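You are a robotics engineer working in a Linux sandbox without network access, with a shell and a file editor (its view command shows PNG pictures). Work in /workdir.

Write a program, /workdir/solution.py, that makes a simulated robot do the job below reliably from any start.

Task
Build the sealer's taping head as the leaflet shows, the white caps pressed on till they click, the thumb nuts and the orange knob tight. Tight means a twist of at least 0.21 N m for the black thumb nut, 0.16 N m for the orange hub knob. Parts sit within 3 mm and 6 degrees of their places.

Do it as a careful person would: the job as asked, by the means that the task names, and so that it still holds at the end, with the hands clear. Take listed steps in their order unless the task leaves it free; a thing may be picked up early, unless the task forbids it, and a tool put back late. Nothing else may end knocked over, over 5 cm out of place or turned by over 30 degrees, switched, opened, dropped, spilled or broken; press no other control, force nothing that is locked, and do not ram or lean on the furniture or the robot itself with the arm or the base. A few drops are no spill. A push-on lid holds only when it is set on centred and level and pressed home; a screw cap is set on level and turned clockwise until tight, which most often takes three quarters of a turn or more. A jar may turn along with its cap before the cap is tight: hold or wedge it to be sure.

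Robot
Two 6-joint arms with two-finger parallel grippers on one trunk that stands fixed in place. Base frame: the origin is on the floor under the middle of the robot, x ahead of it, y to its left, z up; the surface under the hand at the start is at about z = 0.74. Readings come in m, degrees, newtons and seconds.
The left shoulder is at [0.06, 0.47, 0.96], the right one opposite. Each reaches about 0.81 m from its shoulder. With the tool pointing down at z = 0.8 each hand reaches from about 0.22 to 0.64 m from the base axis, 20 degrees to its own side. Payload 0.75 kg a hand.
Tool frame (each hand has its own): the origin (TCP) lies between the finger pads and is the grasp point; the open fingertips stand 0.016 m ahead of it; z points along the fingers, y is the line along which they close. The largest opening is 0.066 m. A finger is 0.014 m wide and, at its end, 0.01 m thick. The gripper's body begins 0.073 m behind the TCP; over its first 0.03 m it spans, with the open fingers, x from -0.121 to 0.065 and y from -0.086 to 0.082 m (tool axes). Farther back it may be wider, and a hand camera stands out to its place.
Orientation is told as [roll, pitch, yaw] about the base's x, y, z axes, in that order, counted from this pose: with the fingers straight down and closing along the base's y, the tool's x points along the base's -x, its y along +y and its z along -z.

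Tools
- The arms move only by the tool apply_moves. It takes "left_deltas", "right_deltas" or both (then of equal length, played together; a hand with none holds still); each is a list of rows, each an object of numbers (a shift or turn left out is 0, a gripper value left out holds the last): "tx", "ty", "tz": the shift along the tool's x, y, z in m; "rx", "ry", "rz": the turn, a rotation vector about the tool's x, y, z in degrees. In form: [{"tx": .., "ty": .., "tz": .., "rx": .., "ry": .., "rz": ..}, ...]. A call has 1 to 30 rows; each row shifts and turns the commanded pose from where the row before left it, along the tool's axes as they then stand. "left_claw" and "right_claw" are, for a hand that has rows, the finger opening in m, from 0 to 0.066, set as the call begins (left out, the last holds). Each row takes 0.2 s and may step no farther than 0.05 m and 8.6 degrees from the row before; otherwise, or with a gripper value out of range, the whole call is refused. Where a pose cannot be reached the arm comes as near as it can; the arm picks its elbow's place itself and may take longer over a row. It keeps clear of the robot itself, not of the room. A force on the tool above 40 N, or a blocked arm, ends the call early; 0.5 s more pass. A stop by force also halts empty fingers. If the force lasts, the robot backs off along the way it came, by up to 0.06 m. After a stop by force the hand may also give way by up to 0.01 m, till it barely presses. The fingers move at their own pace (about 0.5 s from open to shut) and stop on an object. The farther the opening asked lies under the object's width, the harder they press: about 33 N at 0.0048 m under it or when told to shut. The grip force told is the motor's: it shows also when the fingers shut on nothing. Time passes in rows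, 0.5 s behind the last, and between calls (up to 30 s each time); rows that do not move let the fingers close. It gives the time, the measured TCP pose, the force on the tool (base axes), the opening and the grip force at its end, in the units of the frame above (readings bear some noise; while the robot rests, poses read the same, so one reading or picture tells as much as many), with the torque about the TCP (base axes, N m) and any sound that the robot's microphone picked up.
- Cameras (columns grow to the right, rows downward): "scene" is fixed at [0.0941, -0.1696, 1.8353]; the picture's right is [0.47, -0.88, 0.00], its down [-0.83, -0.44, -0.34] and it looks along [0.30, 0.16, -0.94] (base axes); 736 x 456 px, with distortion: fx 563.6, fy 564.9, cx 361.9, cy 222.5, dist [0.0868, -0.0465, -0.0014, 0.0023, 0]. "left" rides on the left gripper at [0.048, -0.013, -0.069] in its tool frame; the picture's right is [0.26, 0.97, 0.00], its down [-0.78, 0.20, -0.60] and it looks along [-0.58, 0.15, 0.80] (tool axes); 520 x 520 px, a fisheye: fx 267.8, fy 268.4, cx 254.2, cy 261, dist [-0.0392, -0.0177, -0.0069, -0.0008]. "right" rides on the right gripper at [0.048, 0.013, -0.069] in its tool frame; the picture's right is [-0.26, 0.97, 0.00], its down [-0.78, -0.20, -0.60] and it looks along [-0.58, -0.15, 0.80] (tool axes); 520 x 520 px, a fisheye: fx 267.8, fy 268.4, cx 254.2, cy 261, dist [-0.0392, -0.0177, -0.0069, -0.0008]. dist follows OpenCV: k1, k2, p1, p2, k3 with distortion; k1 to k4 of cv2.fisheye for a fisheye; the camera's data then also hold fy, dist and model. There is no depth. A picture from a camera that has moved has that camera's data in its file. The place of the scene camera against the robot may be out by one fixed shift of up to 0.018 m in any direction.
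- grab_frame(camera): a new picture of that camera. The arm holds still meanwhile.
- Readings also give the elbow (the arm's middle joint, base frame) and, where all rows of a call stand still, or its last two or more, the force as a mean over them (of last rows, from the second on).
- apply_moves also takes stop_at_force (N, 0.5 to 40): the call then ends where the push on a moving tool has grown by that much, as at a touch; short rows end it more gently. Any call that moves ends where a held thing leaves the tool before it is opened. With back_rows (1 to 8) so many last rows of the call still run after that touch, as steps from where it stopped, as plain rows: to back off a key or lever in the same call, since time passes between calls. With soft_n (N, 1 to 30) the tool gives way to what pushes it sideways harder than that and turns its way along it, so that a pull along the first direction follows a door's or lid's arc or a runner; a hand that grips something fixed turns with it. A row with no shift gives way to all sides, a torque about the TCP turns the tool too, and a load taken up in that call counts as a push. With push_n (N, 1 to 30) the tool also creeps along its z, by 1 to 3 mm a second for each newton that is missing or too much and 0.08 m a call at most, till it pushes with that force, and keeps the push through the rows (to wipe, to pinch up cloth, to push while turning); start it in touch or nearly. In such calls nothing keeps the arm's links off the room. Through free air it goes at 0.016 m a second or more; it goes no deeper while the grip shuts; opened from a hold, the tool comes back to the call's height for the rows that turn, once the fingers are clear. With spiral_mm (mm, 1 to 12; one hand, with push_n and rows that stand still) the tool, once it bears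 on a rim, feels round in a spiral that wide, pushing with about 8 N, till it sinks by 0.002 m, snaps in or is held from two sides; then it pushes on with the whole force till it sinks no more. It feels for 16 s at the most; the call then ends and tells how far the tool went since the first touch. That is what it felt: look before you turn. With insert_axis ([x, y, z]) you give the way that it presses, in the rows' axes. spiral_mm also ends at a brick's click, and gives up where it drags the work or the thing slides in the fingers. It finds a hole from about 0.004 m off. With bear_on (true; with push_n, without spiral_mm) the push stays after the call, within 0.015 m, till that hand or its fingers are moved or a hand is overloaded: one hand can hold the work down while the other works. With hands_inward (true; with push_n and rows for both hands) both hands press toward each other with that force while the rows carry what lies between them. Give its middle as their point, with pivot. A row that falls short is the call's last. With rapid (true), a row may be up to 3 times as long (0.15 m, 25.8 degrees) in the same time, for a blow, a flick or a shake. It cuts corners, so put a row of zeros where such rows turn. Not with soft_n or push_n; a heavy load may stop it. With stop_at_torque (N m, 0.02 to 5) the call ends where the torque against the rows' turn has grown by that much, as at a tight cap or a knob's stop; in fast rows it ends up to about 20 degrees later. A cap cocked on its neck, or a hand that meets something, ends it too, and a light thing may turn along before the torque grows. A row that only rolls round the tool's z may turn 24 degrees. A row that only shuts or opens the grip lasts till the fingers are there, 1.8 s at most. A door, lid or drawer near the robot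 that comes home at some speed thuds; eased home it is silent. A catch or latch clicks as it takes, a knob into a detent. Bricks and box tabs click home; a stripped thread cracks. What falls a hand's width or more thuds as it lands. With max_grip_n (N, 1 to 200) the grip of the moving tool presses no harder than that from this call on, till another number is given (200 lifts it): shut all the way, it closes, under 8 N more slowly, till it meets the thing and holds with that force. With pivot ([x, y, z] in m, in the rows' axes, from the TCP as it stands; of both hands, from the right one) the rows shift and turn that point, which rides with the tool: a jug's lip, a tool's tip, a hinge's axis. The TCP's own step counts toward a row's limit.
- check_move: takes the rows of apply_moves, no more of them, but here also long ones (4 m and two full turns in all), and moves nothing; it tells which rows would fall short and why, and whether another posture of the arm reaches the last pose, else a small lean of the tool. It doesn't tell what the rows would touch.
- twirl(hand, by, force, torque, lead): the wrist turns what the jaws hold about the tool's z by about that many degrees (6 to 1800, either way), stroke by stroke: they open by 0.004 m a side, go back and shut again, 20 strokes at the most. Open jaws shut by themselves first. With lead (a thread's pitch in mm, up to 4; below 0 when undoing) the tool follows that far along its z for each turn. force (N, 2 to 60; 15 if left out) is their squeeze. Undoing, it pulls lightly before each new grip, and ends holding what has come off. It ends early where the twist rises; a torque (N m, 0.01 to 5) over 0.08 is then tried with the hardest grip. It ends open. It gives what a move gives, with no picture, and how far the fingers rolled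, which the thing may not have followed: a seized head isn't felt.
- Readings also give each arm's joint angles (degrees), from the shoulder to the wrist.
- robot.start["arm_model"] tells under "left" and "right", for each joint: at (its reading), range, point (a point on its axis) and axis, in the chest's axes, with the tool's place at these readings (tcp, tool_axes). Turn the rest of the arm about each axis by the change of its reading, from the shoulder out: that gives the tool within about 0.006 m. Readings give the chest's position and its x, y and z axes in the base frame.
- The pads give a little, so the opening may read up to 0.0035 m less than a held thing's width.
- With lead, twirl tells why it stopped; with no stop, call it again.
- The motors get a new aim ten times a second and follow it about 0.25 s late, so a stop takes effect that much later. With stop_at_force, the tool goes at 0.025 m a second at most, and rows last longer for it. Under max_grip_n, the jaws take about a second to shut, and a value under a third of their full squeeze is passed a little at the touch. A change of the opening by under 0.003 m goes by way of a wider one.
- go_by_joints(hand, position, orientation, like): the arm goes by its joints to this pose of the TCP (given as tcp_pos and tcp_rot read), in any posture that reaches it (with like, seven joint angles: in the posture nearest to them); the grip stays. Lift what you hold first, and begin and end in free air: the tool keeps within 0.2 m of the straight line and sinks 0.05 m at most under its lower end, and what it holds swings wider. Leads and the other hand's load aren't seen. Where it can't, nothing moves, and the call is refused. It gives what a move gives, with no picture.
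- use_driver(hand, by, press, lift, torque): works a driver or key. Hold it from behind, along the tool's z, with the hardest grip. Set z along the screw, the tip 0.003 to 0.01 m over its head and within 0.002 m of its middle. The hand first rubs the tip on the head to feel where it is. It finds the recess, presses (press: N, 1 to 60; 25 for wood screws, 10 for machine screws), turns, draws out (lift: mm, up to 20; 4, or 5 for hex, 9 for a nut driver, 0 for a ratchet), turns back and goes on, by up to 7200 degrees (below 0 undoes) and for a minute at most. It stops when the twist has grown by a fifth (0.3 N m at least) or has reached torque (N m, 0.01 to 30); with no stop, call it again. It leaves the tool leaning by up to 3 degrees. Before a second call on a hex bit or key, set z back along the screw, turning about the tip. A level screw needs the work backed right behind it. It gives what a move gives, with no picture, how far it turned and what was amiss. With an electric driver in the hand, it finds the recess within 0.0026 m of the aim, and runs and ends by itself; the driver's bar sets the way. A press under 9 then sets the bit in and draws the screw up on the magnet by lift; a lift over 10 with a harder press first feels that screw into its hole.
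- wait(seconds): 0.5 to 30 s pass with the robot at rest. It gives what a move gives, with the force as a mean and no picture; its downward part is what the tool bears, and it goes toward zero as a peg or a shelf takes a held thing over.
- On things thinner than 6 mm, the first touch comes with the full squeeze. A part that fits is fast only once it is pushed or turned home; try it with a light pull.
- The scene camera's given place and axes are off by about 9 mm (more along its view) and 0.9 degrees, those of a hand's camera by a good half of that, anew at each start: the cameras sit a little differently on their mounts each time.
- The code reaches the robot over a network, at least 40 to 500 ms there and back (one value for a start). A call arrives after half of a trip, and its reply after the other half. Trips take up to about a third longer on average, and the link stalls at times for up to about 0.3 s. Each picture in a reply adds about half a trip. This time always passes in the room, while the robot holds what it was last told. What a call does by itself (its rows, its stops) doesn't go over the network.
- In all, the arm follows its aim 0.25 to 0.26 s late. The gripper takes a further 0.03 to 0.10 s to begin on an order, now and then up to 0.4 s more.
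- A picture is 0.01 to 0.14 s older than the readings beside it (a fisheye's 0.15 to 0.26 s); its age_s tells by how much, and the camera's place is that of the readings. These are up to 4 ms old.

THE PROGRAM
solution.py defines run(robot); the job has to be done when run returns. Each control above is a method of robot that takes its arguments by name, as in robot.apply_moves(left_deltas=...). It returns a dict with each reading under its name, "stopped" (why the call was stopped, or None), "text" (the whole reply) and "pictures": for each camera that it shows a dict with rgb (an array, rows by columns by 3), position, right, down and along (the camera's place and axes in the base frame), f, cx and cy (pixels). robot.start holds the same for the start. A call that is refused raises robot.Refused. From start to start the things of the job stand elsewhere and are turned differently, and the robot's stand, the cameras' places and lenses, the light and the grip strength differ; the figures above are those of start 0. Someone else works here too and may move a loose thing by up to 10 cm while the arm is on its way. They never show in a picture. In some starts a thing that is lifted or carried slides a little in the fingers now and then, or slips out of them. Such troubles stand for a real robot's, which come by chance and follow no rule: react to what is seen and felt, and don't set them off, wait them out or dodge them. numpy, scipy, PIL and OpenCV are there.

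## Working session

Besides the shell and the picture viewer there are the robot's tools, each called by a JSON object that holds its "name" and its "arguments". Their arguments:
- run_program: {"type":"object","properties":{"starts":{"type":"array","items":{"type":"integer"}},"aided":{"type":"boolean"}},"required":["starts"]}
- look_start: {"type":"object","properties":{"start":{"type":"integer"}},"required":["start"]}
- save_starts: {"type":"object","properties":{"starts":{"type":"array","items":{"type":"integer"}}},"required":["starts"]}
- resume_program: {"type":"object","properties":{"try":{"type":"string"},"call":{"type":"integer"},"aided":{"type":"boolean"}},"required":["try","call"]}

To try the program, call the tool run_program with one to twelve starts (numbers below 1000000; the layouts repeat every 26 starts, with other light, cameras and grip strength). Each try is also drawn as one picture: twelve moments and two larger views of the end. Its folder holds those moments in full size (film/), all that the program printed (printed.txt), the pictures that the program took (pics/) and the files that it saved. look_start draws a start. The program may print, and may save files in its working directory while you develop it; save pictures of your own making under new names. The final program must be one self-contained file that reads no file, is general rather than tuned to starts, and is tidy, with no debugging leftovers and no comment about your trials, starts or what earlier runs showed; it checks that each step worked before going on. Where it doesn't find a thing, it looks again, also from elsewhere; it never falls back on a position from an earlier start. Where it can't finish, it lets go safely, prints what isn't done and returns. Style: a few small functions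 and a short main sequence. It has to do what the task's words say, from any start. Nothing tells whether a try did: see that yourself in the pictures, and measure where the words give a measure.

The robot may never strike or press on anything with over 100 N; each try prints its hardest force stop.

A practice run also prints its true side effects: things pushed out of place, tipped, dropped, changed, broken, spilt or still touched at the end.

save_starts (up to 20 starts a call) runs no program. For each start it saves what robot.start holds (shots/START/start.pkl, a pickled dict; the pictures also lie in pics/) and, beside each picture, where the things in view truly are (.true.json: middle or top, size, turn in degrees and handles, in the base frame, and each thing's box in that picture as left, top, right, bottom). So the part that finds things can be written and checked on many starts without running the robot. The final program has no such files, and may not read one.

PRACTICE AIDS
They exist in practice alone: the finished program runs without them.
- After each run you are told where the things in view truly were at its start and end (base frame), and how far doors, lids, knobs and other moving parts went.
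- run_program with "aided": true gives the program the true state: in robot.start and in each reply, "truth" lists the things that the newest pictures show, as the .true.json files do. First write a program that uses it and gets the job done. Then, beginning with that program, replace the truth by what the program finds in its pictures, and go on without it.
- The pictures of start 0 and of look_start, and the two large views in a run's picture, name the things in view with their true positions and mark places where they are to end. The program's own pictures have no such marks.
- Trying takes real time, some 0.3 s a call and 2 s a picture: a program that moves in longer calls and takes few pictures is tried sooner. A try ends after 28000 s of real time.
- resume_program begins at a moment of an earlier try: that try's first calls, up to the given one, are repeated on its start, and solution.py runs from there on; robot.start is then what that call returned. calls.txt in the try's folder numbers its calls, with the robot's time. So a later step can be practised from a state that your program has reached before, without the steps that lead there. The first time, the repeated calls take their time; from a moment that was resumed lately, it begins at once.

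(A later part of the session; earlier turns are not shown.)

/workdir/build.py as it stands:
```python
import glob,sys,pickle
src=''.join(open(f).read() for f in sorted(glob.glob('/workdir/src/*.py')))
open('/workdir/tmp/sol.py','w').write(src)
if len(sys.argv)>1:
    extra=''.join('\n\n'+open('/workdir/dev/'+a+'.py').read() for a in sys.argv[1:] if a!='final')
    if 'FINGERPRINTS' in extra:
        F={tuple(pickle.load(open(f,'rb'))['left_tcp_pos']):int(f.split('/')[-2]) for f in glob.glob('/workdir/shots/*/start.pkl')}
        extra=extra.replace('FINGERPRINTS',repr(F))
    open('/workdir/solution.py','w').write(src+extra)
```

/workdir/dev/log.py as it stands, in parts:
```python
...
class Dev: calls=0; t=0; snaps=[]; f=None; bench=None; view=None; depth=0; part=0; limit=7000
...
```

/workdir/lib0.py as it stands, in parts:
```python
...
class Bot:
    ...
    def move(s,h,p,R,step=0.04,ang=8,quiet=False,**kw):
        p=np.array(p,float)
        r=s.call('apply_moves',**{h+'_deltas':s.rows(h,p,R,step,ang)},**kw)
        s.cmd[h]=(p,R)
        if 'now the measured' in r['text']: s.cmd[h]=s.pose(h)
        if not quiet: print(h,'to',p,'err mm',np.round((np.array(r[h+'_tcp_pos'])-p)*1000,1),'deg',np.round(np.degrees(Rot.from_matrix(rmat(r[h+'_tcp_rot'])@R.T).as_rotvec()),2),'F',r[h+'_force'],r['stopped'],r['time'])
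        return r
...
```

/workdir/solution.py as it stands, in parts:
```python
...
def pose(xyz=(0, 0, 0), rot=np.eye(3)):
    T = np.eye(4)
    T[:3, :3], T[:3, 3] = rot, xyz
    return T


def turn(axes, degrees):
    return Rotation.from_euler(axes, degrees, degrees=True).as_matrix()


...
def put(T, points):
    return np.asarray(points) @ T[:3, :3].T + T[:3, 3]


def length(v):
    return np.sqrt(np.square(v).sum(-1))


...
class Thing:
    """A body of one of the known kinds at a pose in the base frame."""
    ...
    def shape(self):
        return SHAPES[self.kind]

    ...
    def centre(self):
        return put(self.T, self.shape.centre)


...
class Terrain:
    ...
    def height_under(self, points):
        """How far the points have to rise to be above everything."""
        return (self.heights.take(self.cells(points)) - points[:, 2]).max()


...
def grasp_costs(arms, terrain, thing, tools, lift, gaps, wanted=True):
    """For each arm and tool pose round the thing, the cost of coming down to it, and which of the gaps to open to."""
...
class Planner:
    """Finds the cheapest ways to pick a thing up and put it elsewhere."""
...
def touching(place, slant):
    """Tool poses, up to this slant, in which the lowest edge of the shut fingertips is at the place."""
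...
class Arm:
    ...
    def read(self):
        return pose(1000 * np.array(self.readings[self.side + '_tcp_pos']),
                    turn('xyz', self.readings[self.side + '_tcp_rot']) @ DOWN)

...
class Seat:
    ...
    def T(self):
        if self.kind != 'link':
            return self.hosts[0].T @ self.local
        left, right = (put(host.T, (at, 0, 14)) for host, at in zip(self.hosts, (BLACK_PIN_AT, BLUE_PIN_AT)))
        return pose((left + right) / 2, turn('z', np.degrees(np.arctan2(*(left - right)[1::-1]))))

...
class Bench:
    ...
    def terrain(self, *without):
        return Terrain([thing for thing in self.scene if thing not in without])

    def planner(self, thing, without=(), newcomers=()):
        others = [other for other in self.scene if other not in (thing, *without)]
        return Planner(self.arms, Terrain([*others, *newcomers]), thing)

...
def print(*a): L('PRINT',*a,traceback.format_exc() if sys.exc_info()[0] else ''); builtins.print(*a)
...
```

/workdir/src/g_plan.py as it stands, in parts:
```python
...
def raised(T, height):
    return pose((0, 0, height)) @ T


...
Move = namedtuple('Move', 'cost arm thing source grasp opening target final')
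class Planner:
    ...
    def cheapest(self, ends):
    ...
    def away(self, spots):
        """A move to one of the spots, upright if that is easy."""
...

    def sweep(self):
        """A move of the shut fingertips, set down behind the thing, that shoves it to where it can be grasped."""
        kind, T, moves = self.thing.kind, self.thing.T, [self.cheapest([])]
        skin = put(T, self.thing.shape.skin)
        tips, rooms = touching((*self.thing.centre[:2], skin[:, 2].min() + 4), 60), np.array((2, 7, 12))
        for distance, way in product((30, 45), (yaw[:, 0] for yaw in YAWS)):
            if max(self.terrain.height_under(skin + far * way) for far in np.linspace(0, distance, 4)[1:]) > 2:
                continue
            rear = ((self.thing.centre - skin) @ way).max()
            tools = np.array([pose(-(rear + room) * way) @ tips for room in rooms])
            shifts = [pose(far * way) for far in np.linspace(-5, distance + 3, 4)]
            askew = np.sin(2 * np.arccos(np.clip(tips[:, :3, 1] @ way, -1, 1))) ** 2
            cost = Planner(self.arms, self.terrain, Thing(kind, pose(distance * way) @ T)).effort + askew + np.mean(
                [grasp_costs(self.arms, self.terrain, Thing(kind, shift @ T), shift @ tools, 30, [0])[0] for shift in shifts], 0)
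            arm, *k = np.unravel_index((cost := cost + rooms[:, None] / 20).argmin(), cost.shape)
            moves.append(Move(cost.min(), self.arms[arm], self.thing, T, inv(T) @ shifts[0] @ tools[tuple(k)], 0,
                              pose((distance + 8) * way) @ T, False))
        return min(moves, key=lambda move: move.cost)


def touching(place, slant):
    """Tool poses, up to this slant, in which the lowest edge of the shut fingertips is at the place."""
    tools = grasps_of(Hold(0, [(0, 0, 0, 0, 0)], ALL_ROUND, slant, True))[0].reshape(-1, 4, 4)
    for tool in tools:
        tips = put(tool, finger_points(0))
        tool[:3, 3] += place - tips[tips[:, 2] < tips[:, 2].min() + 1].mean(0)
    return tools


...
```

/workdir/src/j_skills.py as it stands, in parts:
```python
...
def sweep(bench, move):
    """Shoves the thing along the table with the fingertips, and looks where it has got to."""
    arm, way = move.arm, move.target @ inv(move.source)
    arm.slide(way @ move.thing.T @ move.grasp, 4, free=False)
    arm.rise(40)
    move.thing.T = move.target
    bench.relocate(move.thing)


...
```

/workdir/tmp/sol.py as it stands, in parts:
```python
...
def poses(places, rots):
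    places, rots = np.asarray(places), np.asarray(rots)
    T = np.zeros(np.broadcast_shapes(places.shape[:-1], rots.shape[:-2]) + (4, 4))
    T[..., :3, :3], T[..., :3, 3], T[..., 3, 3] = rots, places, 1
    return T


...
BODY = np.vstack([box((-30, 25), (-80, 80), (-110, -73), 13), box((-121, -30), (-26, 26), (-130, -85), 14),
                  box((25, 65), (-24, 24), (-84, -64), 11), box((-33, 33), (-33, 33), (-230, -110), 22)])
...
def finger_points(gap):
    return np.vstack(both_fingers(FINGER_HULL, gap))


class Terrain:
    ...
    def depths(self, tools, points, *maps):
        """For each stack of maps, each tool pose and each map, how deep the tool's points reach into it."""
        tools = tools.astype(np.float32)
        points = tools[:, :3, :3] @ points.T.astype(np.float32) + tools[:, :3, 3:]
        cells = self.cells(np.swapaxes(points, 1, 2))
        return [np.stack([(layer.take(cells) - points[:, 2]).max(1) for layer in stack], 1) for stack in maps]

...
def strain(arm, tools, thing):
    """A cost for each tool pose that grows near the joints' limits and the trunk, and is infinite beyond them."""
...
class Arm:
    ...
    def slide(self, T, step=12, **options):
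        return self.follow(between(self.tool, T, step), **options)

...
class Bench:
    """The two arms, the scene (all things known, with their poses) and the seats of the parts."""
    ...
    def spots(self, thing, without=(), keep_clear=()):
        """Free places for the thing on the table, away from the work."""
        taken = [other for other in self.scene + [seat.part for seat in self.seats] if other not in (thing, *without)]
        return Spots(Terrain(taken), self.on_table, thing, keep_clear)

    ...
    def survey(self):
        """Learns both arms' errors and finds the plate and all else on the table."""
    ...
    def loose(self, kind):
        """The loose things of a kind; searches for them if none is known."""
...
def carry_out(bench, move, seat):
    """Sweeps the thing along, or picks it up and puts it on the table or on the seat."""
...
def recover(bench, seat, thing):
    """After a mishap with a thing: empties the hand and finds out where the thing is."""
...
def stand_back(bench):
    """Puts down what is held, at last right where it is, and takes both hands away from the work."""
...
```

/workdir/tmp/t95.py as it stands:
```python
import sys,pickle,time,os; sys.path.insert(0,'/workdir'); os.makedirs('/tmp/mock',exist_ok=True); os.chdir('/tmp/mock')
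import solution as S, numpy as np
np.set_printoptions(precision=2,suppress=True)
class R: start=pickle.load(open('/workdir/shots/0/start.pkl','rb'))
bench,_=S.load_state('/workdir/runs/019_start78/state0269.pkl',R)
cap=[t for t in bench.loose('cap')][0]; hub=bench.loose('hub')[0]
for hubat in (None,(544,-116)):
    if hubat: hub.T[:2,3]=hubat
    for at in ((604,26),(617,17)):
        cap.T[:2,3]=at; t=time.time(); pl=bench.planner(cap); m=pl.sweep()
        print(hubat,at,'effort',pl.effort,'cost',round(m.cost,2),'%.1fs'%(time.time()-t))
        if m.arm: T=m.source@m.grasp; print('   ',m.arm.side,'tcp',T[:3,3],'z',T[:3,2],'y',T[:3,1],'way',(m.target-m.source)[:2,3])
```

```bash
cd /workdir && cat > tmp/t96.py <<'E'
exec(open('/workdir/tmp/t95.py').read().split('for hubat')[0])
from solution import *
hub.T[:2,3]=(544,-116); cap.T[:2,3]=(604,26); self=bench.planner(cap); T=cap.T; kind='cap'
print([(t.kind,t.centre.round()) for t in bench.scene if length(t.centre[:2]-(604,26))<260])
skin = put(T, cap.shape.skin); print(skin[:,2].min(),skin[:,2].max())
for up in (4,7):
  tips = touching((*cap.centre[:2], skin[:, 2].min() + up), 60); rooms=np.array((0,2,4,7,12))
  for deg in range(0,360,15):
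    way=turn('z',deg)[:,0]; distance=45
    bump=max(self.terrain.height_under(skin + far * way) for far in np.linspace(0, distance, 4)[1:])
    if bump>2: continue
    eff=[Planner(self.arms, self.terrain, Thing(kind, pose(d * way) @ T)).effort for d in (30,45,60)]
    rear = ((cap.centre - skin) @ way).max()
    tools = np.array([pose(-(rear + room) * way) @ tips for room in rooms])
    c=np.array([grasp_costs(self.arms, self.terrain, Thing(kind, pose(f*way) @ T), pose(f*way) @ tools, 30, [0])[0] for f in (-5,0,15,30,48)])
    print(up,deg,'eff',np.array(eff),'each',c.min((1,2,3)),'all',c.mean(0).min((1,2)),'from0',c[1:].mean(0).min((1,2)))
E
python3 tmp/t96.py
```

```text
[('plate', array([480.,  50., 786.])), ('leaflet', array([775.,   1., 874.])), ('roll', array([560., 132., 764.])), ('hub', array([ 544., -116.,  772.])), ('nut', array([ 566., -189.,  758.])), ('nut', array([ 448., -157.,  754.])), ('cap', array([604.,  26., 746.])), ('black arm', array([390., 139., 789.])), ('blue arm', array([378., -29., 789.])), ('link', array([413.,  66., 774.]))]
739.7826308122824 751.8831970530207
4 0 eff [inf inf inf] each [inf inf inf inf inf] all [inf inf] from0 [inf inf]
4 15 eff [inf inf inf] each [inf inf inf inf inf] all [inf inf] from0 [inf inf]
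4 30 eff [inf inf inf] each [inf inf inf inf inf] all [inf inf] from0 [inf inf]
4 45 eff [inf inf inf] each [inf inf inf inf inf] all [inf inf] from0 [inf inf]
4 60 eff [inf inf inf] each [inf inf inf inf inf] all [inf inf] from0 [inf inf]
4 75 eff [inf inf inf] each [inf inf inf inf inf] all [inf inf] from0 [inf inf]
4 90 eff [inf inf inf] each [inf inf inf inf inf] all [inf inf] from0 [inf inf]
4 105 eff [inf inf inf] each [inf inf inf inf inf] all [inf inf] from0 [inf inf]
4 120 eff [inf inf inf] each [3.62  inf  inf  inf  inf] all [inf inf] from0 [inf inf]
4 255 eff [ inf  inf 4.02] each [inf inf inf inf inf] all [inf inf] from0 [inf inf]
4 270 eff [inf 5.2 inf] each [inf inf inf inf inf] all [inf inf] from0 [inf inf]
4 285 eff [ inf 4.87  inf] each [inf inf inf inf inf] all [inf inf] from0 [inf inf]
4 300 eff [inf inf inf] each [inf inf inf inf inf] all [inf inf] from0 [inf inf]
4 315 eff [inf inf inf] each [inf inf inf inf inf] all [inf inf] from0 [inf inf]
4 330 eff [inf inf inf] each [inf inf inf inf inf] all [inf inf] from0 [inf inf]
4 345 eff [inf inf inf] each [inf inf inf inf inf] all [inf inf] from0 [inf inf]
7 0 eff [inf inf inf] each [inf inf inf inf inf] all [inf inf] from0 [inf inf]
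7 15 eff [inf inf inf] each [inf inf inf inf inf] all [inf inf] from0 [inf inf]
7 30 eff [inf inf inf] each [inf inf inf inf inf] all [inf inf] from0 [inf inf]
7 45 eff [inf inf inf] each [inf inf inf inf inf] all [inf inf] from0 [inf inf]
7 60 eff [inf inf inf] each [inf inf inf inf inf] all [inf inf] from0 [inf inf]
7 75 eff [inf inf inf] each [inf inf inf inf inf] all [inf inf] from0 [inf inf]
7 90 eff [inf inf inf] each [2.2 inf inf inf inf] all [inf inf] from0 [inf inf]
7 105 eff [inf inf inf] each [2.93 3.31  inf  inf  inf] all [inf inf] from0 [inf inf]
7 120 eff [inf inf inf] each [3.56 2.88  inf  inf  inf] all [inf inf] from0 [inf inf]
7 255 eff [ inf  inf 4.02] each [ inf 3.52  inf  inf  inf] all [inf inf] from0 [inf inf]
7 270 eff [inf 5.2 inf] each [ inf  inf  inf  inf 2.84] all [inf inf] from0 [inf inf]
7 285 eff [ inf 4.87  inf] each [ inf  inf  inf 3.9  3.28] all [inf inf] from0 [inf inf]
7 300 eff [inf inf inf] each [inf inf inf inf inf] all [inf inf] from0 [inf inf]
7 315 eff [inf inf inf] each [inf inf inf inf inf] all [inf inf] from0 [inf inf]
7 330 eff [inf inf inf] each [inf inf inf inf inf] all [inf inf] from0 [inf inf]
7 345 eff [inf inf inf] each [inf inf inf inf inf] all [inf inf] from0 [inf inf]
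```

```bash
cd /workdir && sed -i 's/^hub.T\[:2,3\]=(544,-116);/bench.loose("roll")[0].T[:2,3]=(309,303); hub.T[:2,3]=(544,-116);/' tmp/t96.py && sed -i 's/for up in (4,7):/for up in (4,6,8):/; s/for deg in range(0,360,15)/for deg in (60,75,90,105,120,135,255,270,285)/' tmp/t96.py && python3 tmp/t96.py
```

```text
[('plate', array([480.,  50., 786.])), ('leaflet', array([775.,   1., 874.])), ('hub', array([ 544., -116.,  772.])), ('nut', array([ 566., -189.,  758.])), ('nut', array([ 448., -157.,  754.])), ('cap', array([604.,  26., 746.])), ('black arm', array([390., 139., 789.])), ('blue arm', array([378., -29., 789.])), ('link', array([413.,  66., 774.]))]
739.7826308122824 751.8831970530207
4 60 eff [2.59 2.58 2.43] each [ inf  inf  inf 1.67 1.64] all [inf inf] from0 [inf inf]
4 75 eff [2.76 2.14 2.09] each [ inf  inf  inf 1.59 1.32] all [inf inf] from0 [inf inf]
4 90 eff [3.82 1.99 1.89] each [ inf  inf 3.41 1.83 1.06] all [inf inf] from0 [inf inf]
4 105 eff [ inf 1.96 1.76] each [ inf  inf 2.81 1.73 0.96] all [inf inf] from0 [inf inf]
4 120 eff [ inf 2.21 1.69] each [3.62  inf 2.83 2.87 3.25] all [inf inf] from0 [inf inf]
4 255 eff [ inf  inf 4.02] each [1.88 2.03 2.44  inf  inf] all [inf inf] from0 [inf inf]
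4 270 eff [inf 5.2 inf] each [1.09 1.13 1.93  inf  inf] all [inf inf] from0 [inf inf]
4 285 eff [ inf 4.87  inf] each [0.98 1.37 2.37 3.05  inf] all [inf inf] from0 [inf inf]
6 60 eff [2.59 2.58 2.43] each [ inf  inf  inf 1.4  1.46] all [inf inf] from0 [inf inf]
6 75 eff [2.76 2.14 2.09] each [ inf  inf 2.83 1.37 1.17] all [inf inf] from0 [inf inf]
6 90 eff [3.82 1.99 1.89] each [2.52  inf 2.69 1.65 1.04] all [inf inf] from0 [inf inf]
6 105 eff [ inf 1.96 1.76] each [2.94 3.32 2.7  1.43 0.77] all [inf inf] from0 [inf inf]
6 120 eff [ inf 2.21 1.69] each [3.33 2.86 2.11 2.85 2.5 ] all [inf inf] from0 [inf inf]
6 255 eff [ inf  inf 4.02] each [1.18 1.21 1.6   inf  inf] all [inf inf] from0 [inf inf]
6 270 eff [inf 5.2 inf] each [1.08 1.12 1.86  inf 3.11] all [inf inf] from0 [inf inf]
6 285 eff [ inf 4.87  inf] each [0.96 1.36 1.95 2.85 3.3 ] all [inf inf] from0 [inf inf]
8 60 eff [2.59 2.58 2.43] each [ inf  inf 3.37 1.38 1.44] all [inf inf] from0 [inf inf]
8 75 eff [2.76 2.14 2.09] each [ inf  inf 2.73 1.35 1.15] all [inf inf] from0 [inf inf]
8 90 eff [3.82 1.99 1.89] each [2.19 3.15 2.04 1.18 0.9 ] all [inf inf] from0 [inf inf]
8 105 eff [ inf 1.96 1.76] each [2.91 2.59 2.05 1.42 0.76] all [inf inf] from0 [inf inf]
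8 120 eff [ inf 2.21 1.69] each [2.52 2.45 2.03 2.82 1.63] all [inf inf] from0 [inf inf]
8 255 eff [ inf  inf 4.02] each [1.16 1.19 1.58  inf  inf] all [inf inf] from0 [inf inf]
8 270 eff [inf 5.2 inf] each [1.05 1.1  1.75 2.79 2.83] all [inf inf] from0 [inf inf]
8 285 eff [ inf 4.87  inf] each [0.95 1.34 1.93 2.13 3.27] all [inf inf] from0 [inf inf]
```

```bash
cd /workdir && cat > tmp/t97.py <<'E'
exec(open('/workdir/tmp/t96.py').read().split('for up in')[0])
te=self.terrain
for up in (6,8):
  tips = touching((*cap.centre[:2], skin[:, 2].min() + up), 70); rooms=np.array((2,5,8,12,16))
  for deg in (90,105,120,270,285):
    way=turn('z',deg)[:,0]
    rear = ((cap.centre - skin) @ way).max()
    tools = np.array([pose(-(rear + room) * way) @ tips for room in rooms])
    F=(-4,0,10,20,30,45)
    c=np.array([grasp_costs(self.arms, self.terrain, Thing(kind, pose(f*way) @ T), pose(f*way) @ tools, 30, [0])[0] for f in F])
    n=np.isfinite(c).sum(0); idx=np.argsort(-(n*10+np.isfinite(c[:2]).sum(0)*10-np.where(np.isfinite(c),c,0).mean(0)).ravel())[:3]
    for i in idx:
        a,r,k=np.unravel_index(i,n.shape); t=tools[r,k]; P=np.array([pose(f*way)@t for f in F])
        print(up,deg,self.arms[a].side,'room',rooms[r],'z',t[:3,2],'y',t[:3,1],'c',c[:,a,r,k],'\n      strain',strain(self.arms[a],P,cap),'body',te.depths(P,BODY,te.for_body[:1])[0][:,0].round(),'fing',te.depths(P,finger_points(0),te.for_fingers[:1])[0][:,0].round())
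E
python3 tmp/t97.py
```

```text
[('plate', array([480.,  50., 786.])), ('leaflet', array([775.,   1., 874.])), ('hub', array([ 544., -116.,  772.])), ('nut', array([ 566., -189.,  758.])), ('nut', array([ 448., -157.,  754.])), ('cap', array([604.,  26., 746.])), ('black arm', array([390., 139., 789.])), ('blue arm', array([378., -29., 789.])), ('link', array([413.,  66., 774.]))]
739.7826308122824 751.8831970530207
6 90 right room 16 z [ 0.5   0.5  -0.71] y [-0.71  0.71  0.  ] c [3.1  3.13  inf  inf  inf  inf] 
      strain [0.7  0.73 0.87  inf  inf  inf] body [-10. -17. -17.  -2.   6.  14.] fing [-5. -5.  1. 47. 63. 58.]
6 90 right room 16 z [ 0.45  0.45 -0.77] y [-0.71  0.71  0.  ] c [3.08 3.27  inf  inf  inf  inf] 
      strain [0.84 1.    inf  inf  inf  inf] body [-25. -25.  -5.   2.   9.  16.] fing [-5. -5. -0. 44. 60. 54.]
6 90 left room 8 z [ 0.32 -0.56 -0.77] y [0.87 0.5  0.  ] c [ inf  inf 2.94 2.66 1.19 1.06] 
      strain [ inf  inf 0.73 0.5  0.36 0.24] body [  2.   2.  -5. -28. -28. -28.] fing [49. 44. -5. -5. -5. -5.]
6 105 right room 16 z [ 0.5   0.5  -0.71] y [-0.71  0.71  0.  ] c [2.9  2.96 3.44  inf  inf  inf] 
      strain [0.79 0.83 0.99  inf  inf  inf] body [-17. -17. -17.  -2.   6.  14.] fing [-5. -5. -3. 47. 63. 58.]
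6 105 right room 16 z [ 0.61  0.35 -0.71] y [-0.5   0.87  0.  ] c [2.91 2.99  inf  inf  inf  inf] 
      strain [0.79 0.86  inf  inf  inf  inf] body [-2. -2.  6.  6.  6. 14.] fing [-5. -3. 35. 63. 63. 58.]
6 105 right room 12 z [ 0.5   0.5  -0.71] y [-0.71  0.71  0.  ] c [2.96 3.32  inf  inf  inf  inf] 
      strain [0.83 0.89  inf  inf  inf  inf] body [-17. -17.  -2.  -2.   6.  14.] fing [-5. -3. -3. 63. 63. 58.]
6 120 right room 12 z [ 0.54  0.54 -0.64] y [-0.71  0.71  0.  ] c [3.58 2.9  3.94  inf  inf  inf] 
      strain [1.16 1.17 1.2  1.24  inf  inf] body [ -9.  -9.  -9. -12.   1.   4.] fing [-5. -5. -1. 60. 71. 66.]
6 120 left room 12 z [ 0.41 -0.71 -0.57] y [0.87 0.5  0.  ] c [3.31 3.54  inf  inf  inf  inf] 
      strain [0.71 0.65 0.53 0.44 0.35 0.25] body [-3. -3. -3. -3. -3.  9.] fing [-2. -2.  1.  4.  6. 11.]
6 120 left room 8 z [ 0.35 -0.61 -0.71] y [0.87 0.5  0.  ] c [ inf 2.91 2.83  inf  inf  inf] 
      strain [ inf 0.78 0.47 0.34 0.26 0.2 ] body [  6.  -2. -20. -20. -20. -20.] fing [-5. -5. -3.  1.  8.  7.]
6 270 left room 16 z [ 0.32 -0.56 -0.77] y [0.87 0.5  0.  ] c [1.06 1.08 1.17 2.63 2.88  inf] 
      strain [0.24 0.26 0.34 0.47 0.68  inf] body [-28. -28. -28. -28.  -5.   2.] fing [-5. -5. -5. -5. -5. 49.]
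6 270 left room 16 z [ 0.32 -0.56 -0.77] y [-0.87 -0.5   0.  ] c [1.34 1.37 1.45 1.88 2.8   inf] 
      strain [0.23 0.25 0.32 0.43 0.61  inf] body [-6. -6. -6. -6. -6.  7.] fing [-5. -5. -5. -5. -5. 46.]
6 270 left room 16 z [ 0.29 -0.5  -0.82] y [-0.87 -0.5   0.  ] c [1.01 1.08 1.32 2.3   inf  inf] 
      strain [0.36 0.42 0.61 0.92  inf  inf] body [-20. -20. -20. -20.  -2.   4.] fing [-5. -5. -5. -5. -5. 48.]
6 285 left room 16 z [ 0.32 -0.56 -0.77] y [0.87 0.5  0.  ] c [0.99 1.02 1.42 2.59 2.94  inf] 
      strain [0.18 0.21 0.29 0.44 0.73  inf] body [-28. -28. -28. -28.  -5.   9.] fing [-5. -5. -5. -0. -5. 32.]
6 285 left room 16 z [ 0.35 -0.61 -0.71] y [0.87 0.5  0.  ] c [1.51 1.53 1.59 2.37 2.78  inf] 
      strain [0.2  0.21 0.26 0.33 0.42 0.79] body [-20. -20. -20. -20. -20.   6.] fing [-5. -5. -5. -3. -3. 13.]
6 285 left room 16 z [ 0.32 -0.56 -0.77] y [-0.87 -0.5   0.  ] c [1.98 2.01 1.7  1.85 2.85  inf] 
      strain [0.17 0.2  0.28 0.4  0.65  inf] body [-6. -6. -6. -6. -6.  7.] fing [-5. -5. -5. -1. -5. -5.]
8 90 right room 16 z [ 0.5   0.5  -0.71] y [-0.71  0.71  0.  ] c [3.07 3.1  3.27  inf  inf  inf] 
      strain [0.67 0.7  0.84  inf  inf  inf] body [-12. -19. -19.  -4.   4.  12.] fing [-7. -7. -1. 45. 61. 56.]
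8 90 right room 12 z [ 0.5   0.5  -0.71] y [-0.71  0.71  0.  ] c [3.1  3.15 3.38  inf  inf  inf] 
      strain [0.7  0.74 0.93  inf  inf  inf] body [-19. -19. -19.  -4.   4.  19.] fing [-7. -1. -1. 61. 61. 56.]
8 90 right room 16 z [ 0.45  0.45 -0.77] y [-0.71  0.71  0.  ] c [2.75 2.24  inf  inf  inf  inf] 
      strain [0.82 0.98  inf  inf  inf  inf] body [-27. -27.  -7.   0.   7.  14.] fing [-7. -7. -2. 42. 58. 52.]
8 105 left room 8 z [ 0.41 -0.71 -0.57] y [0.87 0.5  0.  ] c [3.49 3.44 3.33  inf 3.85  inf] 
      strain [0.61 0.57 0.47 0.39 0.32 0.22] body [-5. -5. -5. -5. -5.  7.] fing [-1. -1. -1.  2. -7. -7.]
8 105 right room 16 z [ 0.5   0.5  -0.71] y [-0.71  0.71  0.  ] c [2.87 2.93 2.71  inf  inf  inf] 
      strain [0.76 0.81 0.96  inf  inf  inf] body [-19. -19. -19.  -4.   4.  12.] fing [-7. -7. -5. 45. 61. 56.]
8 105 right room 12 z [ 0.54  0.54 -0.64] y [-0.71  0.71  0.  ] c [3.56 3.86 3.88  inf  inf  inf] 
      strain [1.13 1.13 1.15 1.21  inf  inf] body [-11. -11. -11. -14.  -1.   8.] fing [-7. -3. -3. 58. 64. 59.]
8 120 left room 8 z [ 0.41 -0.71 -0.57] y [0.87 0.5  0.  ] c [2.52 2.46 2.64  inf  inf  inf] 
      strain [0.63 0.58 0.48 0.39 0.31 0.24] body [-5. -5. -5. -5. -5. 15.] fing [-4. -4. -1.  2.  7.  5.]
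8 120 left room 8 z [ 0.38 -0.66 -0.64] y [0.87 0.5  0.  ] c [2.96 2.87 2.04  inf  inf  inf] 
      strain [0.64 0.56 0.44 0.37 0.31 0.24] body [ -1. -14. -14. -14. -14.  -2.] fing [-7. -7. -3.  0.  6.  5.]
8 120 left room 12 z [ 0.38 -0.66 -0.64] y [0.87 0.5  0.  ] c [3.09 2.96 2.08  inf  inf  inf] 
      strain [0.75 0.64 0.48 0.4  0.33 0.26] body [ -1.  -1. -14. -14. -14.  -2.] fing [-7. -7. -3.  0.  3.  9.]
8 270 left room 16 z [ 0.32 -0.56 -0.77] y [0.87 0.5  0.  ] c [1.04 1.07 1.16 1.91 2.86  inf] 
      strain [0.23 0.25 0.33 0.45 0.66  inf] body [-30. -30. -30. -30.  -7.   0.] fing [-7. -7. -7. -7. -7. 47.]
8 270 left room 16 z [ 0.32 -0.56 -0.77] y [-0.87 -0.5   0.  ] c [1.33 1.36 1.43 1.86 2.78  inf] 
      strain [0.22 0.24 0.31 0.41 0.59  inf] body [-8. -8. -8. -8. -8.  5.] fing [-7. -7. -7. -7. -7. 44.]
8 270 left room 16 z [ 0.35 -0.61 -0.71] y [0.87 0.5  0.  ] c [1.52 1.24 1.29 2.36 2.74  inf] 
      strain [0.21 0.22 0.27 0.32 0.39 0.61] body [-22. -22. -22. -22. -22.  -4.] fing [-7. -7. -7. -5. -1. 45.]
8 285 left room 16 z [ 0.32 -0.56 -0.77] y [0.87 0.5  0.  ] c [0.98 1.01 1.41 2.58 2.22  inf] 
      strain [0.17 0.2  0.28 0.43 0.71  inf] body [-30. -30. -30. -30.  -7.   7.] fing [-7. -7. -7. -2. -7. 30.]
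8 285 left room 12 z [ 0.32 -0.56 -0.77] y [0.87 0.5  0.  ] c [1.01 1.34 1.46 1.99 3.12  inf] 
      strain [0.2  0.23 0.33 0.52 0.88  inf] body [-30. -30. -30. -30.  -7.   7.] fing [-7. -7. -7. -7. -7. 35.]
8 285 left room 16 z [ 0.35 -0.61 -0.71] y [0.87 0.5  0.  ] c [1.5  1.52 1.57 2.35 2.76  inf] 
      strain [0.19 0.2  0.25 0.31 0.41 0.77] body [-22. -22. -22. -22. -22.   4.] fing [-7. -7. -7. -5. -5. 11.]
```

```bash
cd /workdir && python3 - <<'E'
p='src/g_plan.py'; s=open(p).read()
a=s.index('    def sweep(self):'); b=s.index('def touching(')
s=s[:a]+'''    def sweep(self):
        """A move of the shut fingertips, set down behind the thing, that shoves it toward where it can be grasped."""
        kind, T, moves = self.thing.kind, self.thing.T, [self.cheapest([])]
        skin, stops = put(T, self.thing.shape.skin), np.arange(-4, 51, 9)
        tips = touching((*self.thing.centre[:2], skin[:, 2].min() + 8), 60)
        for distance, yaw in product((30, 45), range(0, 360, 15)):
            way = turn('z', yaw)[:, 0]
            if max(self.terrain.height_under(skin + far * way) for far in np.linspace(0, distance, 4)[1:]) > 2:
                continue
            effort = Planner(self.arms, self.terrain, Thing(kind, pose(distance * way) @ T)).effort
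            for aside, room in product((0, 30, -30), (3, 7, 11, 15)) if np.isfinite(effort) else ():
                push = turn('z', yaw + aside)[:, 0]
                tools, total = pose(-(((self.thing.centre - skin) @ push).max() + room) * push) @ tips, 0
                extra = effort + abs(aside) / 40 + room / 6 + np.sin(2 * np.arccos(np.clip(tips[:, :3, 1] @ push, -1, 1))) ** 2
                for count, far in enumerate(stops[stops < distance + 9], 1):
                    shift = pose(far * way)
                    total += grasp_costs(self.arms, self.terrain, Thing(kind, shift @ T), shift @ tools, 30, [0],
                                         np.isfinite(total + np.zeros((2, 1))).any(0))[0]
                    cost = total / count + extra + max(distance - far, 0) / 8
                    arm, k = np.unravel_index(cost.argmin(), cost.shape)
                    if far > 10:
                        moves.append(Move(cost.min(), self.arms[arm], self.thing, T, inv(T) @ pose(stops[0] * way) @ tools[k],
                                          0, pose((far - stops[0]) * way) @ T, False))
        return min(moves, key=lambda move: move.cost)


'''+s[b:]
open(p,'w').write(s)
p='src/j_skills.py'; s=open(p).read()
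s=s.replace('''    arm, way = move.arm, move.target @ inv(move.source)
    arm.slide(way @ move.thing.T @ move.grasp, 4, free=False)
''','''    arm, start = move.arm, raised(move.thing.T @ move.grasp, -3)
    arm.slide(start, 4, free=False)
    arm.slide(move.target @ inv(move.source) @ start, 4, free=False)
''')
open(p,'w').write(s)
E
python3 build.py log; cat > tmp/t95b.py <<'E'
exec(open('/workdir/tmp/t95.py').read().split('for hubat')[0])
bench.loose("roll")[0].T[:2,3]=(309,303)
for hubat,at in ((None,(604,26)),((544,-116),(604,26)),((544,-116),(602,23)),((544,-116),(607,24)),((544,-116),(617,17)),((544,-116),(598,38)),((544,-116),(602,45))):
        if hubat: hub.T[:2,3]=hubat
        cap.T[:2,3]=at; t=time.time(); pl=bench.planner(cap); m=pl.sweep()
        print(hubat,at,'effort',pl.effort,'cost',round(m.cost,2),'%.1fs'%(time.time()-t))
        if m.arm: T=m.source@m.grasp; print('   ',m.arm.side,'tcp',T[:3,3],'z',T[:3,2],'y',T[:3,1],'way',(m.target-m.source)[:2,3])
E
python3 tmp/t95b.py
```

```text
None (604, 26) effort inf cost 5.67 1.8s
    left tcp [609.37  12.71 765.67] z [ 0.35 -0.61 -0.71] y [ 0.87  0.5  -0.  ] way [ 0. 54.]
(544, -116) (604, 26) effort inf cost 5.67 2.2s
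    left tcp [609.37  12.71 765.67] z [ 0.35 -0.61 -0.71] y [ 0.87  0.5  -0.  ] way [ 0. 54.]
(544, -116) (602, 23) effort inf cost 6.57 2.0s
    left tcp [610.93  13.7  765.15] z [ 0.38 -0.66 -0.64] y [ 0.87  0.5  -0.  ] way [-13.98  52.16]
(544, -116) (607, 24) effort inf cost 5.97 2.1s
    left tcp [611.6   12.04 765.15] z [ 0.38 -0.66 -0.64] y [ 0.87  0.5  -0.  ] way [ 0. 54.]
(544, -116) (617, 17) effort inf cost 10.44 2.0s
    left tcp [613.65  46.65 765.15] z [ 0.38 -0.66 -0.64] y [ 0.87  0.5  -0.  ] way [  0. -36.]
(544, -116) (598, 38) effort inf cost 5.11 2.6s
    left tcp [604.16  23.34 766.05] z [ 0.32 -0.56 -0.77] y [ 0.87  0.5  -0.  ] way [ 0. 54.]
(544, -116) (602, 45) effort inf cost 3.83 3.4s
    left tcp [603.89  33.51 764.58] z [ 0.29 -0.5  -0.82] y [-0.87 -0.5   0.  ] way [-13.98  52.16]
```

```bash
cd /workdir && python3 - <<'E'
p='src/g_plan.py'; s=open(p).read()
a=s.index('    def sweep(self):'); b=s.index('def touching(')
s=s[:a]+'''    def shoves(self, way, distance, tools, extra):
        """For sweeps along the way by all or a part of the distance, the best move with one of these tool poses."""
        T, total, stops = self.thing.T, np.zeros((len(self.arms), len(tools))), range(-4, distance + 9, 9)
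        for count, far in enumerate(stops, 1):
            shift = pose(far * way)
            total += grasp_costs(self.arms, self.terrain, Thing(self.thing.kind, shift @ T), shift @ tools, 30, [0],
                                 np.isfinite(total).any(0))[0]
            cost = total / count + extra + max(distance - far, 0) / 8
            arm, k = np.unravel_index(cost.argmin(), cost.shape)
            if far > 10:
                yield Move(cost.min(), self.arms[arm], self.thing, T, inv(T) @ pose(stops[0] * way) @ tools[k], 0,
                           pose((far - stops[0]) * way) @ T, False)

    def sweep(self):
        """A move of the shut fingertips, set down behind the thing, that shoves it toward where it can be grasped."""
        thing, moves, skin = self.thing, [self.cheapest([])], put(self.thing.T, self.thing.shape.skin)
        tips = touching((*thing.centre[:2], skin[:, 2].min() + 8), 60)
        for distance, yaw in product((30, 45), range(0, 360, 15)):
            way = turn('z', yaw)[:, 0]
            if max(self.terrain.height_under(skin + far * way) for far in np.linspace(0, distance, 4)[1:]) > 2:
                continue
            effort = Planner(self.arms, self.terrain, Thing(thing.kind, pose(distance * way) @ thing.T)).effort
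            for aside, room in product((0, 30, -30), (3, 7, 11, 15)) if np.isfinite(effort) else ():
                push = turn('z', yaw + aside)[:, 0]
                tools = pose(-(((thing.centre - skin) @ push).max() + room) * push) @ tips
                askew = np.sin(2 * np.arccos(np.clip(tips[:, :3, 1] @ push, -1, 1))) ** 2
                moves += self.shoves(way, distance, tools, effort + askew + abs(aside) / 40 + room / 6)
        return min(moves, key=lambda move: move.cost)


'''+s[b:]
open(p,'w').write(s)
E
cat > dev/try5.py <<'E'
def run(robot):
    bench = Bench(robot); Dev.bench = bench
    bench.survey()
    def near(kind, xy): return min(bench.loose(kind), key=lambda t: length(t.centre[:2] - xy))
    cap = near('cap', (604, 26)); roll = near('roll', (560, 130)); seat = bench.stages[1][-1]
    carry_out(bench, bench.planner(roll).away(bench.spots(roll, keep_clear=(cap.centre, seat.part.centre))), seat)
    for k in range(6):
        cap = near('cap', (604, 50)); planner = bench.planner(cap)
        move = planner.sweep() if np.isinf(planner.effort) else planner.away(bench.spots(cap))
        print(k, 'cap', cap.centre.round(), 'effort', planner.effort, 'move', move.cost, move.opening, None if move.arm is None else (move.arm.side, (move.target - move.source)[:2, 3].round()))
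        try:
            carry_out(bench, move, seat)
            if move.opening: break
        except Mishap as m:
            print('mishap', m); move.arm and move.arm.bad_poses.append(move.arm.tool); recover(bench, seat, cap)
    stand_back(bench)
E
python3 build.py log; python3 tmp/t95b.py | head -6; grep -n "^def run\|^run\|_run" dev/log.py; python3 build.py log try5; python3 -c "import solution"
```

```text
None (604, 26) effort inf cost 5.67 2.0s
    left tcp [609.37  12.71 765.67] z [ 0.35 -0.61 -0.71] y [ 0.87  0.5  -0.  ] way [ 0. 54.]
(544, -116) (604, 26) effort inf cost 5.67 2.3s
    left tcp [609.37  12.71 765.67] z [ 0.35 -0.61 -0.71] y [ 0.87  0.5  -0.  ] way [ 0. 54.]
(544, -116) (602, 23) effort inf cost 6.57 1.9s
    left tcp [610.93  13.7  765.15] z [ 0.38 -0.66 -0.64] y [ 0.87  0.5  -0.  ] way [-13.98  52.16]
```

{"name": "run_program", "arguments": {"starts": [1040,52,26], "aided": true}}

```text
start 1040: the program ran to its end; ended at 354 s after 129 calls; force stops 0; side effects: none; picture: runs/035_start1040/film.png
truly, at the start (base frame, m): black swing arm middle [0.431, 0.262, 0.773], turned -6.0 degrees; red rubber roller middle [0.364, -0.282, 0.775], turned -178.0 degrees; blue swing arm middle [0.608, 0.241, 0.773], turned -1.0 degrees; black rubber roller middle [0.463, -0.461, 0.765], turned 17.0 degrees; link bar middle [0.476, 0.342, 0.76], turned -4.0 degrees; white guide roller middle [0.419, -0.364, 0.777], turned 73.0 degrees; knurled brass roller middle [0.734, -0.269, 0.767], turned -71.0 degrees; white guide roller middle [0.463, -0.315, 0.777], turned 57.0 degrees; spacer tube middle [0.364, -0.15, 0.77], turned 67.0 degrees; spacer tube middle [0.346, -0.101, 0.77], turned -9.0 degrees; spacer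 tube middle [0.495, -0.258, 0.78], turned -76.0 degrees; yellow cover plate middle [0.521, 0.487, 0.773], turned 11.0 degrees; tape hub middle [0.603, -0.056, 0.773], turned -168.0 degrees; small tape roll middle [0.561, 0.132, 0.764], turned 76.0 degrees; axle cap middle [0.604, 0.026, 0.747], turned -153.0 degrees; axle cap middle [0.657, -0.151, 0.747], turned 122.0 degrees
truly, at the end (base frame, m): black swing arm middle [0.431, 0.262, 0.773], turned -6.0 degrees; red rubber roller middle [0.364, -0.282, 0.775], turned -178.0 degrees; blue swing arm middle [0.608, 0.241, 0.773], turned -1.0 degrees; black rubber roller middle [0.463, -0.461, 0.765], turned 17.0 degrees; link bar middle [0.476, 0.342, 0.76], turned -4.0 degrees; white guide roller middle [0.419, -0.364, 0.777], turned 73.0 degrees; knurled brass roller middle [0.734, -0.269, 0.767], turned -71.0 degrees; white guide roller middle [0.463, -0.315, 0.777], turned 57.0 degrees; spacer tube middle [0.364, -0.15, 0.77], turned 67.0 degrees; spacer tube middle [0.346, -0.101, 0.77], turned -9.0 degrees; spacer tube middle [0.495, -0.258, 0.78], turned -76.0 degrees; yellow cover plate middle [0.521, 0.487, 0.773], turned 11.0 degrees; tape hub middle [0.603, -0.056, 0.773], turned -168.0 degrees; small tape roll middle [0.309, 0.191, 0.764], turned 17.0 degrees; axle cap middle [0.297, -0.134, 0.747], turned -151.0 degrees; axle cap middle [0.657, -0.151, 0.747], turned 122.0 degrees
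0 cap [603.  26. 746.] effort inf move 5.755868519707711 0 ('left', array([ 0., 54.]))
1 cap [600.  63. 746.] effort 2.5847935116839653 move 3.794275938057443 35.8 ('left', array([-304., -195.]))

start 52: the program ran to its end; ended at 306 s after 124 calls; force stops 0; side effects: none; picture: runs/035_start52/film.png
truly, at the start (base frame, m): black swing arm middle [0.431, 0.262, 0.773], turned -6.0 degrees; red rubber roller middle [0.364, -0.282, 0.775], turned -178.0 degrees; blue swing arm middle [0.608, 0.241, 0.773], turned -1.0 degrees; black rubber roller middle [0.463, -0.461, 0.765], turned 17.0 degrees; link bar middle [0.476, 0.342, 0.76], turned -4.0 degrees; white guide roller middle [0.419, -0.364, 0.777], turned 73.0 degrees; knurled brass roller middle [0.734, -0.269, 0.767], turned -71.0 degrees; white guide roller middle [0.463, -0.315, 0.777], turned 57.0 degrees; spacer tube middle [0.364, -0.15, 0.77], turned 67.0 degrees; spacer tube middle [0.346, -0.101, 0.77], turned -9.0 degrees; spacer tube middle [0.495, -0.258, 0.78], turned -76.0 degrees; yellow cover plate middle [0.521, 0.487, 0.773], turned 11.0 degrees; tape hub middle [0.603, -0.056, 0.773], turned -168.0 degrees; small tape roll middle [0.56, 0.132, 0.764], turned 76.0 degrees; axle cap middle [0.604, 0.026, 0.747], turned -153.0 degrees; axle cap middle [0.657, -0.151, 0.747], turned 122.0 degrees
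truly, at the end (base frame, m): black swing arm middle [0.431, 0.262, 0.773], turned -6.0 degrees; red rubber roller middle [0.364, -0.282, 0.775], turned -178.0 degrees; blue swing arm middle [0.608, 0.241, 0.773], turned -1.0 degrees; black rubber roller middle [0.463, -0.461, 0.765], turned 17.0 degrees; link bar middle [0.476, 0.342, 0.76], turned -4.0 degrees; white guide roller middle [0.419, -0.364, 0.777], turned 73.0 degrees; knurled brass roller middle [0.734, -0.269, 0.767], turned -71.0 degrees; white guide roller middle [0.463, -0.315, 0.777], turned 57.0 degrees; spacer tube middle [0.364, -0.15, 0.77], turned 67.0 degrees; spacer tube middle [0.346, -0.101, 0.77], turned -9.0 degrees; spacer tube middle [0.495, -0.258, 0.78], turned -76.0 degrees; yellow cover plate middle [0.521, 0.487, 0.773], turned 11.0 degrees; tape hub middle [0.603, -0.056, 0.773], turned -168.0 degrees; small tape roll middle [0.307, 0.192, 0.764], turned 16.0 degrees; axle cap middle [0.294, -0.128, 0.747], turned -166.0 degrees; axle cap middle [0.657, -0.151, 0.747], turned 122.0 degrees
0 cap [602.  25. 746.] effort inf move 5.890340532854619 0 ('left', array([-14.,  52.]))
1 cap [592.  60. 746.] effort 3.0911470971039274 move 4.112415034174467 24.8 ('left', array([-300., -188.]))

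start 26: the program ran to its end; ended at 343 s after 121 calls; force stops 0; side effects: none; picture: runs/035_start26/film.png
truly, at the start (base frame, m): black swing arm middle [0.431, 0.262, 0.773], turned -6.0 degrees; red rubber roller middle [0.364, -0.282, 0.775], turned -178.0 degrees; blue swing arm middle [0.608, 0.241, 0.773], turned -1.0 degrees; black rubber roller middle [0.463, -0.461, 0.765], turned 17.0 degrees; link bar middle [0.476, 0.342, 0.76], turned -4.0 degrees; white guide roller middle [0.419, -0.364, 0.777], turned 73.0 degrees; knurled brass roller middle [0.734, -0.269, 0.767], turned -71.0 degrees; white guide roller middle [0.463, -0.315, 0.777], turned 57.0 degrees; spacer tube middle [0.364, -0.15, 0.77], turned 67.0 degrees; spacer tube middle [0.346, -0.101, 0.77], turned -9.0 degrees; spacer tube middle [0.495, -0.258, 0.78], turned -76.0 degrees; yellow cover plate middle [0.521, 0.487, 0.773], turned 11.0 degrees; tape hub middle [0.603, -0.056, 0.773], turned -168.0 degrees; small tape roll middle [0.561, 0.132, 0.764], turned 76.0 degrees; axle cap middle [0.604, 0.026, 0.747], turned -153.0 degrees; axle cap middle [0.657, -0.151, 0.747], turned 122.0 degrees
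truly, at the end (base frame, m): black swing arm middle [0.431, 0.262, 0.773], turned -6.0 degrees; red rubber roller middle [0.364, -0.282, 0.775], turned -178.0 degrees; blue swing arm middle [0.608, 0.241, 0.773], turned -1.0 degrees; black rubber roller middle [0.463, -0.461, 0.765], turned 17.0 degrees; link bar middle [0.476, 0.342, 0.76], turned -4.0 degrees; white guide roller middle [0.419, -0.364, 0.777], turned 73.0 degrees; knurled brass roller middle [0.734, -0.269, 0.767], turned -71.0 degrees; white guide roller middle [0.463, -0.315, 0.777], turned 57.0 degrees; spacer tube middle [0.364, -0.15, 0.77], turned 67.0 degrees; spacer tube middle [0.346, -0.101, 0.77], turned -9.0 degrees; spacer tube middle [0.495, -0.258, 0.78], turned -76.0 degrees; yellow cover plate middle [0.521, 0.487, 0.773], turned 11.0 degrees; tape hub middle [0.603, -0.056, 0.773], turned -168.0 degrees; small tape roll middle [0.31, 0.191, 0.764], turned 16.0 degrees; axle cap middle [0.298, -0.133, 0.747], turned 178.0 degrees; axle cap middle [0.657, -0.151, 0.747], turned 122.0 degrees
0 cap [603.  26. 746.] effort inf move 5.82427631660813 0 ('left', array([ 0., 54.]))
1 cap [600.  65. 746.] effort 2.548162844554596 move 3.2175989960763776 24.8 ('left', array([-304., -197.]))
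```

```bash
cd /workdir && python3 build.py final && python3 -c "import solution" && awk 'length>130' solution.py | wc -l && diff tmp/solution_v20.py solution.py; python3 -m pyflakes solution.py 2>&1 | head; grep -n -E "open\(|pickle|Dev\b|truth" solution.py
```

```text
0
1119c1119
< # One pick and place, or with no opening a drag: the thing's pose before, the tool's pose in its frame, and its pose after.
---
> # One pick and place, or with no opening a sweep: the thing's pose before, the tool's pose in its frame, and its pose after.
1193,1204c1193,1200
<     def drag(self):
<         """A move of the shut fingertips, pressed on the thing's top, that takes it to where it can be grasped."""
<         kind, T, moves = self.thing.kind, self.thing.T, [self.cheapest([])]
<         skin = put(T, self.thing.shape.skin)
<         tools = touching(skin[skin[:, 2] > skin[:, 2].max() - 1].mean(0) + (0, 0, 3), 60)
<         for way in (distance * yaw[:, 0] for distance in (30, 45) for yaw in YAWS):
<             shifts = [pose(part * way) for part in np.linspace(0, 1, 4)]
<             bumps = [self.terrain.height_under(put(shift, skin)) for shift in shifts]
<             if max(bumps[1:]) > 2:
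<                 continue
<             cost = Planner(self.arms, self.terrain, Thing(kind, shifts[-1] @ T)).effort + np.mean(
<                 [grasp_costs(self.arms, self.terrain, Thing(kind, shift @ T), shift @ tools, 30, [0])[0] for shift in shifts], 0)
---
>     def shoves(self, way, distance, tools, extra):
>         """For sweeps along the way by all or a part of the distance, the best move with one of these tool poses."""
>         T, total, stops = self.thing.T, np.zeros((len(self.arms), len(tools))), range(-4, distance + 9, 9)
>         for count, far in enumerate(stops, 1):
>             shift = pose(far * way)
>             total += grasp_costs(self.arms, self.terrain, Thing(self.thing.kind, shift @ T), shift @ tools, 30, [0],
>                                  np.isfinite(total).any(0))[0]
>             cost = total / count + extra + max(distance - far, 0) / 8
1206c1202,1219
<             moves.append(Move(cost.min(), self.arms[arm], self.thing, T, inv(T) @ tools[k], 0, shifts[-1] @ T, False))
---
>             if far > 10:
>                 yield Move(cost.min(), self.arms[arm], self.thing, T, inv(T) @ pose(stops[0] * way) @ tools[k], 0,
>                            pose((far - stops[0]) * way) @ T, False)
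> 
>     def sweep(self):
>         """A move of the shut fingertips, set down behind the thing, that shoves it toward where it can be grasped."""
>         thing, moves, skin = self.thing, [self.cheapest([])], put(self.thing.T, self.thing.shape.skin)
>         tips = touching((*thing.centre[:2], skin[:, 2].min() + 8), 60)
>         for distance, yaw in product((30, 45), range(0, 360, 15)):
>             way = turn('z', yaw)[:, 0]
>             if max(self.terrain.height_under(skin + far * way) for far in np.linspace(0, distance, 4)[1:]) > 2:
>                 continue
>             effort = Planner(self.arms, self.terrain, Thing(thing.kind, pose(distance * way) @ thing.T)).effort
>             for aside, room in product((0, 30, -30), (3, 7, 11, 15)) if np.isfinite(effort) else ():
>                 push = turn('z', yaw + aside)[:, 0]
>                 tools = pose(-(((thing.centre - skin) @ push).max() + room) * push) @ tips
>                 askew = np.sin(2 * np.arccos(np.clip(tips[:, :3, 1] @ push, -1, 1))) ** 2
>                 moves += self.shoves(way, distance, tools, effort + askew + abs(aside) / 40 + room / 6)
1769,1773c1782,1786
< def drag(bench, move):
<     """Draws the thing along the table under the fingertips, and looks where it has got to."""
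<     arm, way = move.arm, move.target @ inv(move.source)
<     arm.push(8)
<     arm.slide(way @ raised(arm.tool, -2.5), 4, free=False)
---
> def sweep(bench, move):
>     """Shoves the thing along the table with the fingertips, and looks where it has got to."""
>     arm, start = move.arm, raised(move.thing.T @ move.grasp, -3)
>     arm.slide(start, 4, free=False)
>     arm.slide(move.target @ inv(move.source) @ start, 4, free=False)
2079c2092
<         away = planner.drag() if np.isinf(planner.effort) else planner.away(spots)
---
>         away = planner.sweep() if np.isinf(planner.effort) else planner.away(spots)
2087c2100
<     """Drags the thing, or picks it up and puts it on the table or on the seat."""
---
>     """Sweeps the thing along, or picks it up and puts it on the table or on the seat."""
2095c2108
<         return drag(bench, move)
---
>         return sweep(bench, move)
python3.13: No module named pyflakes
```

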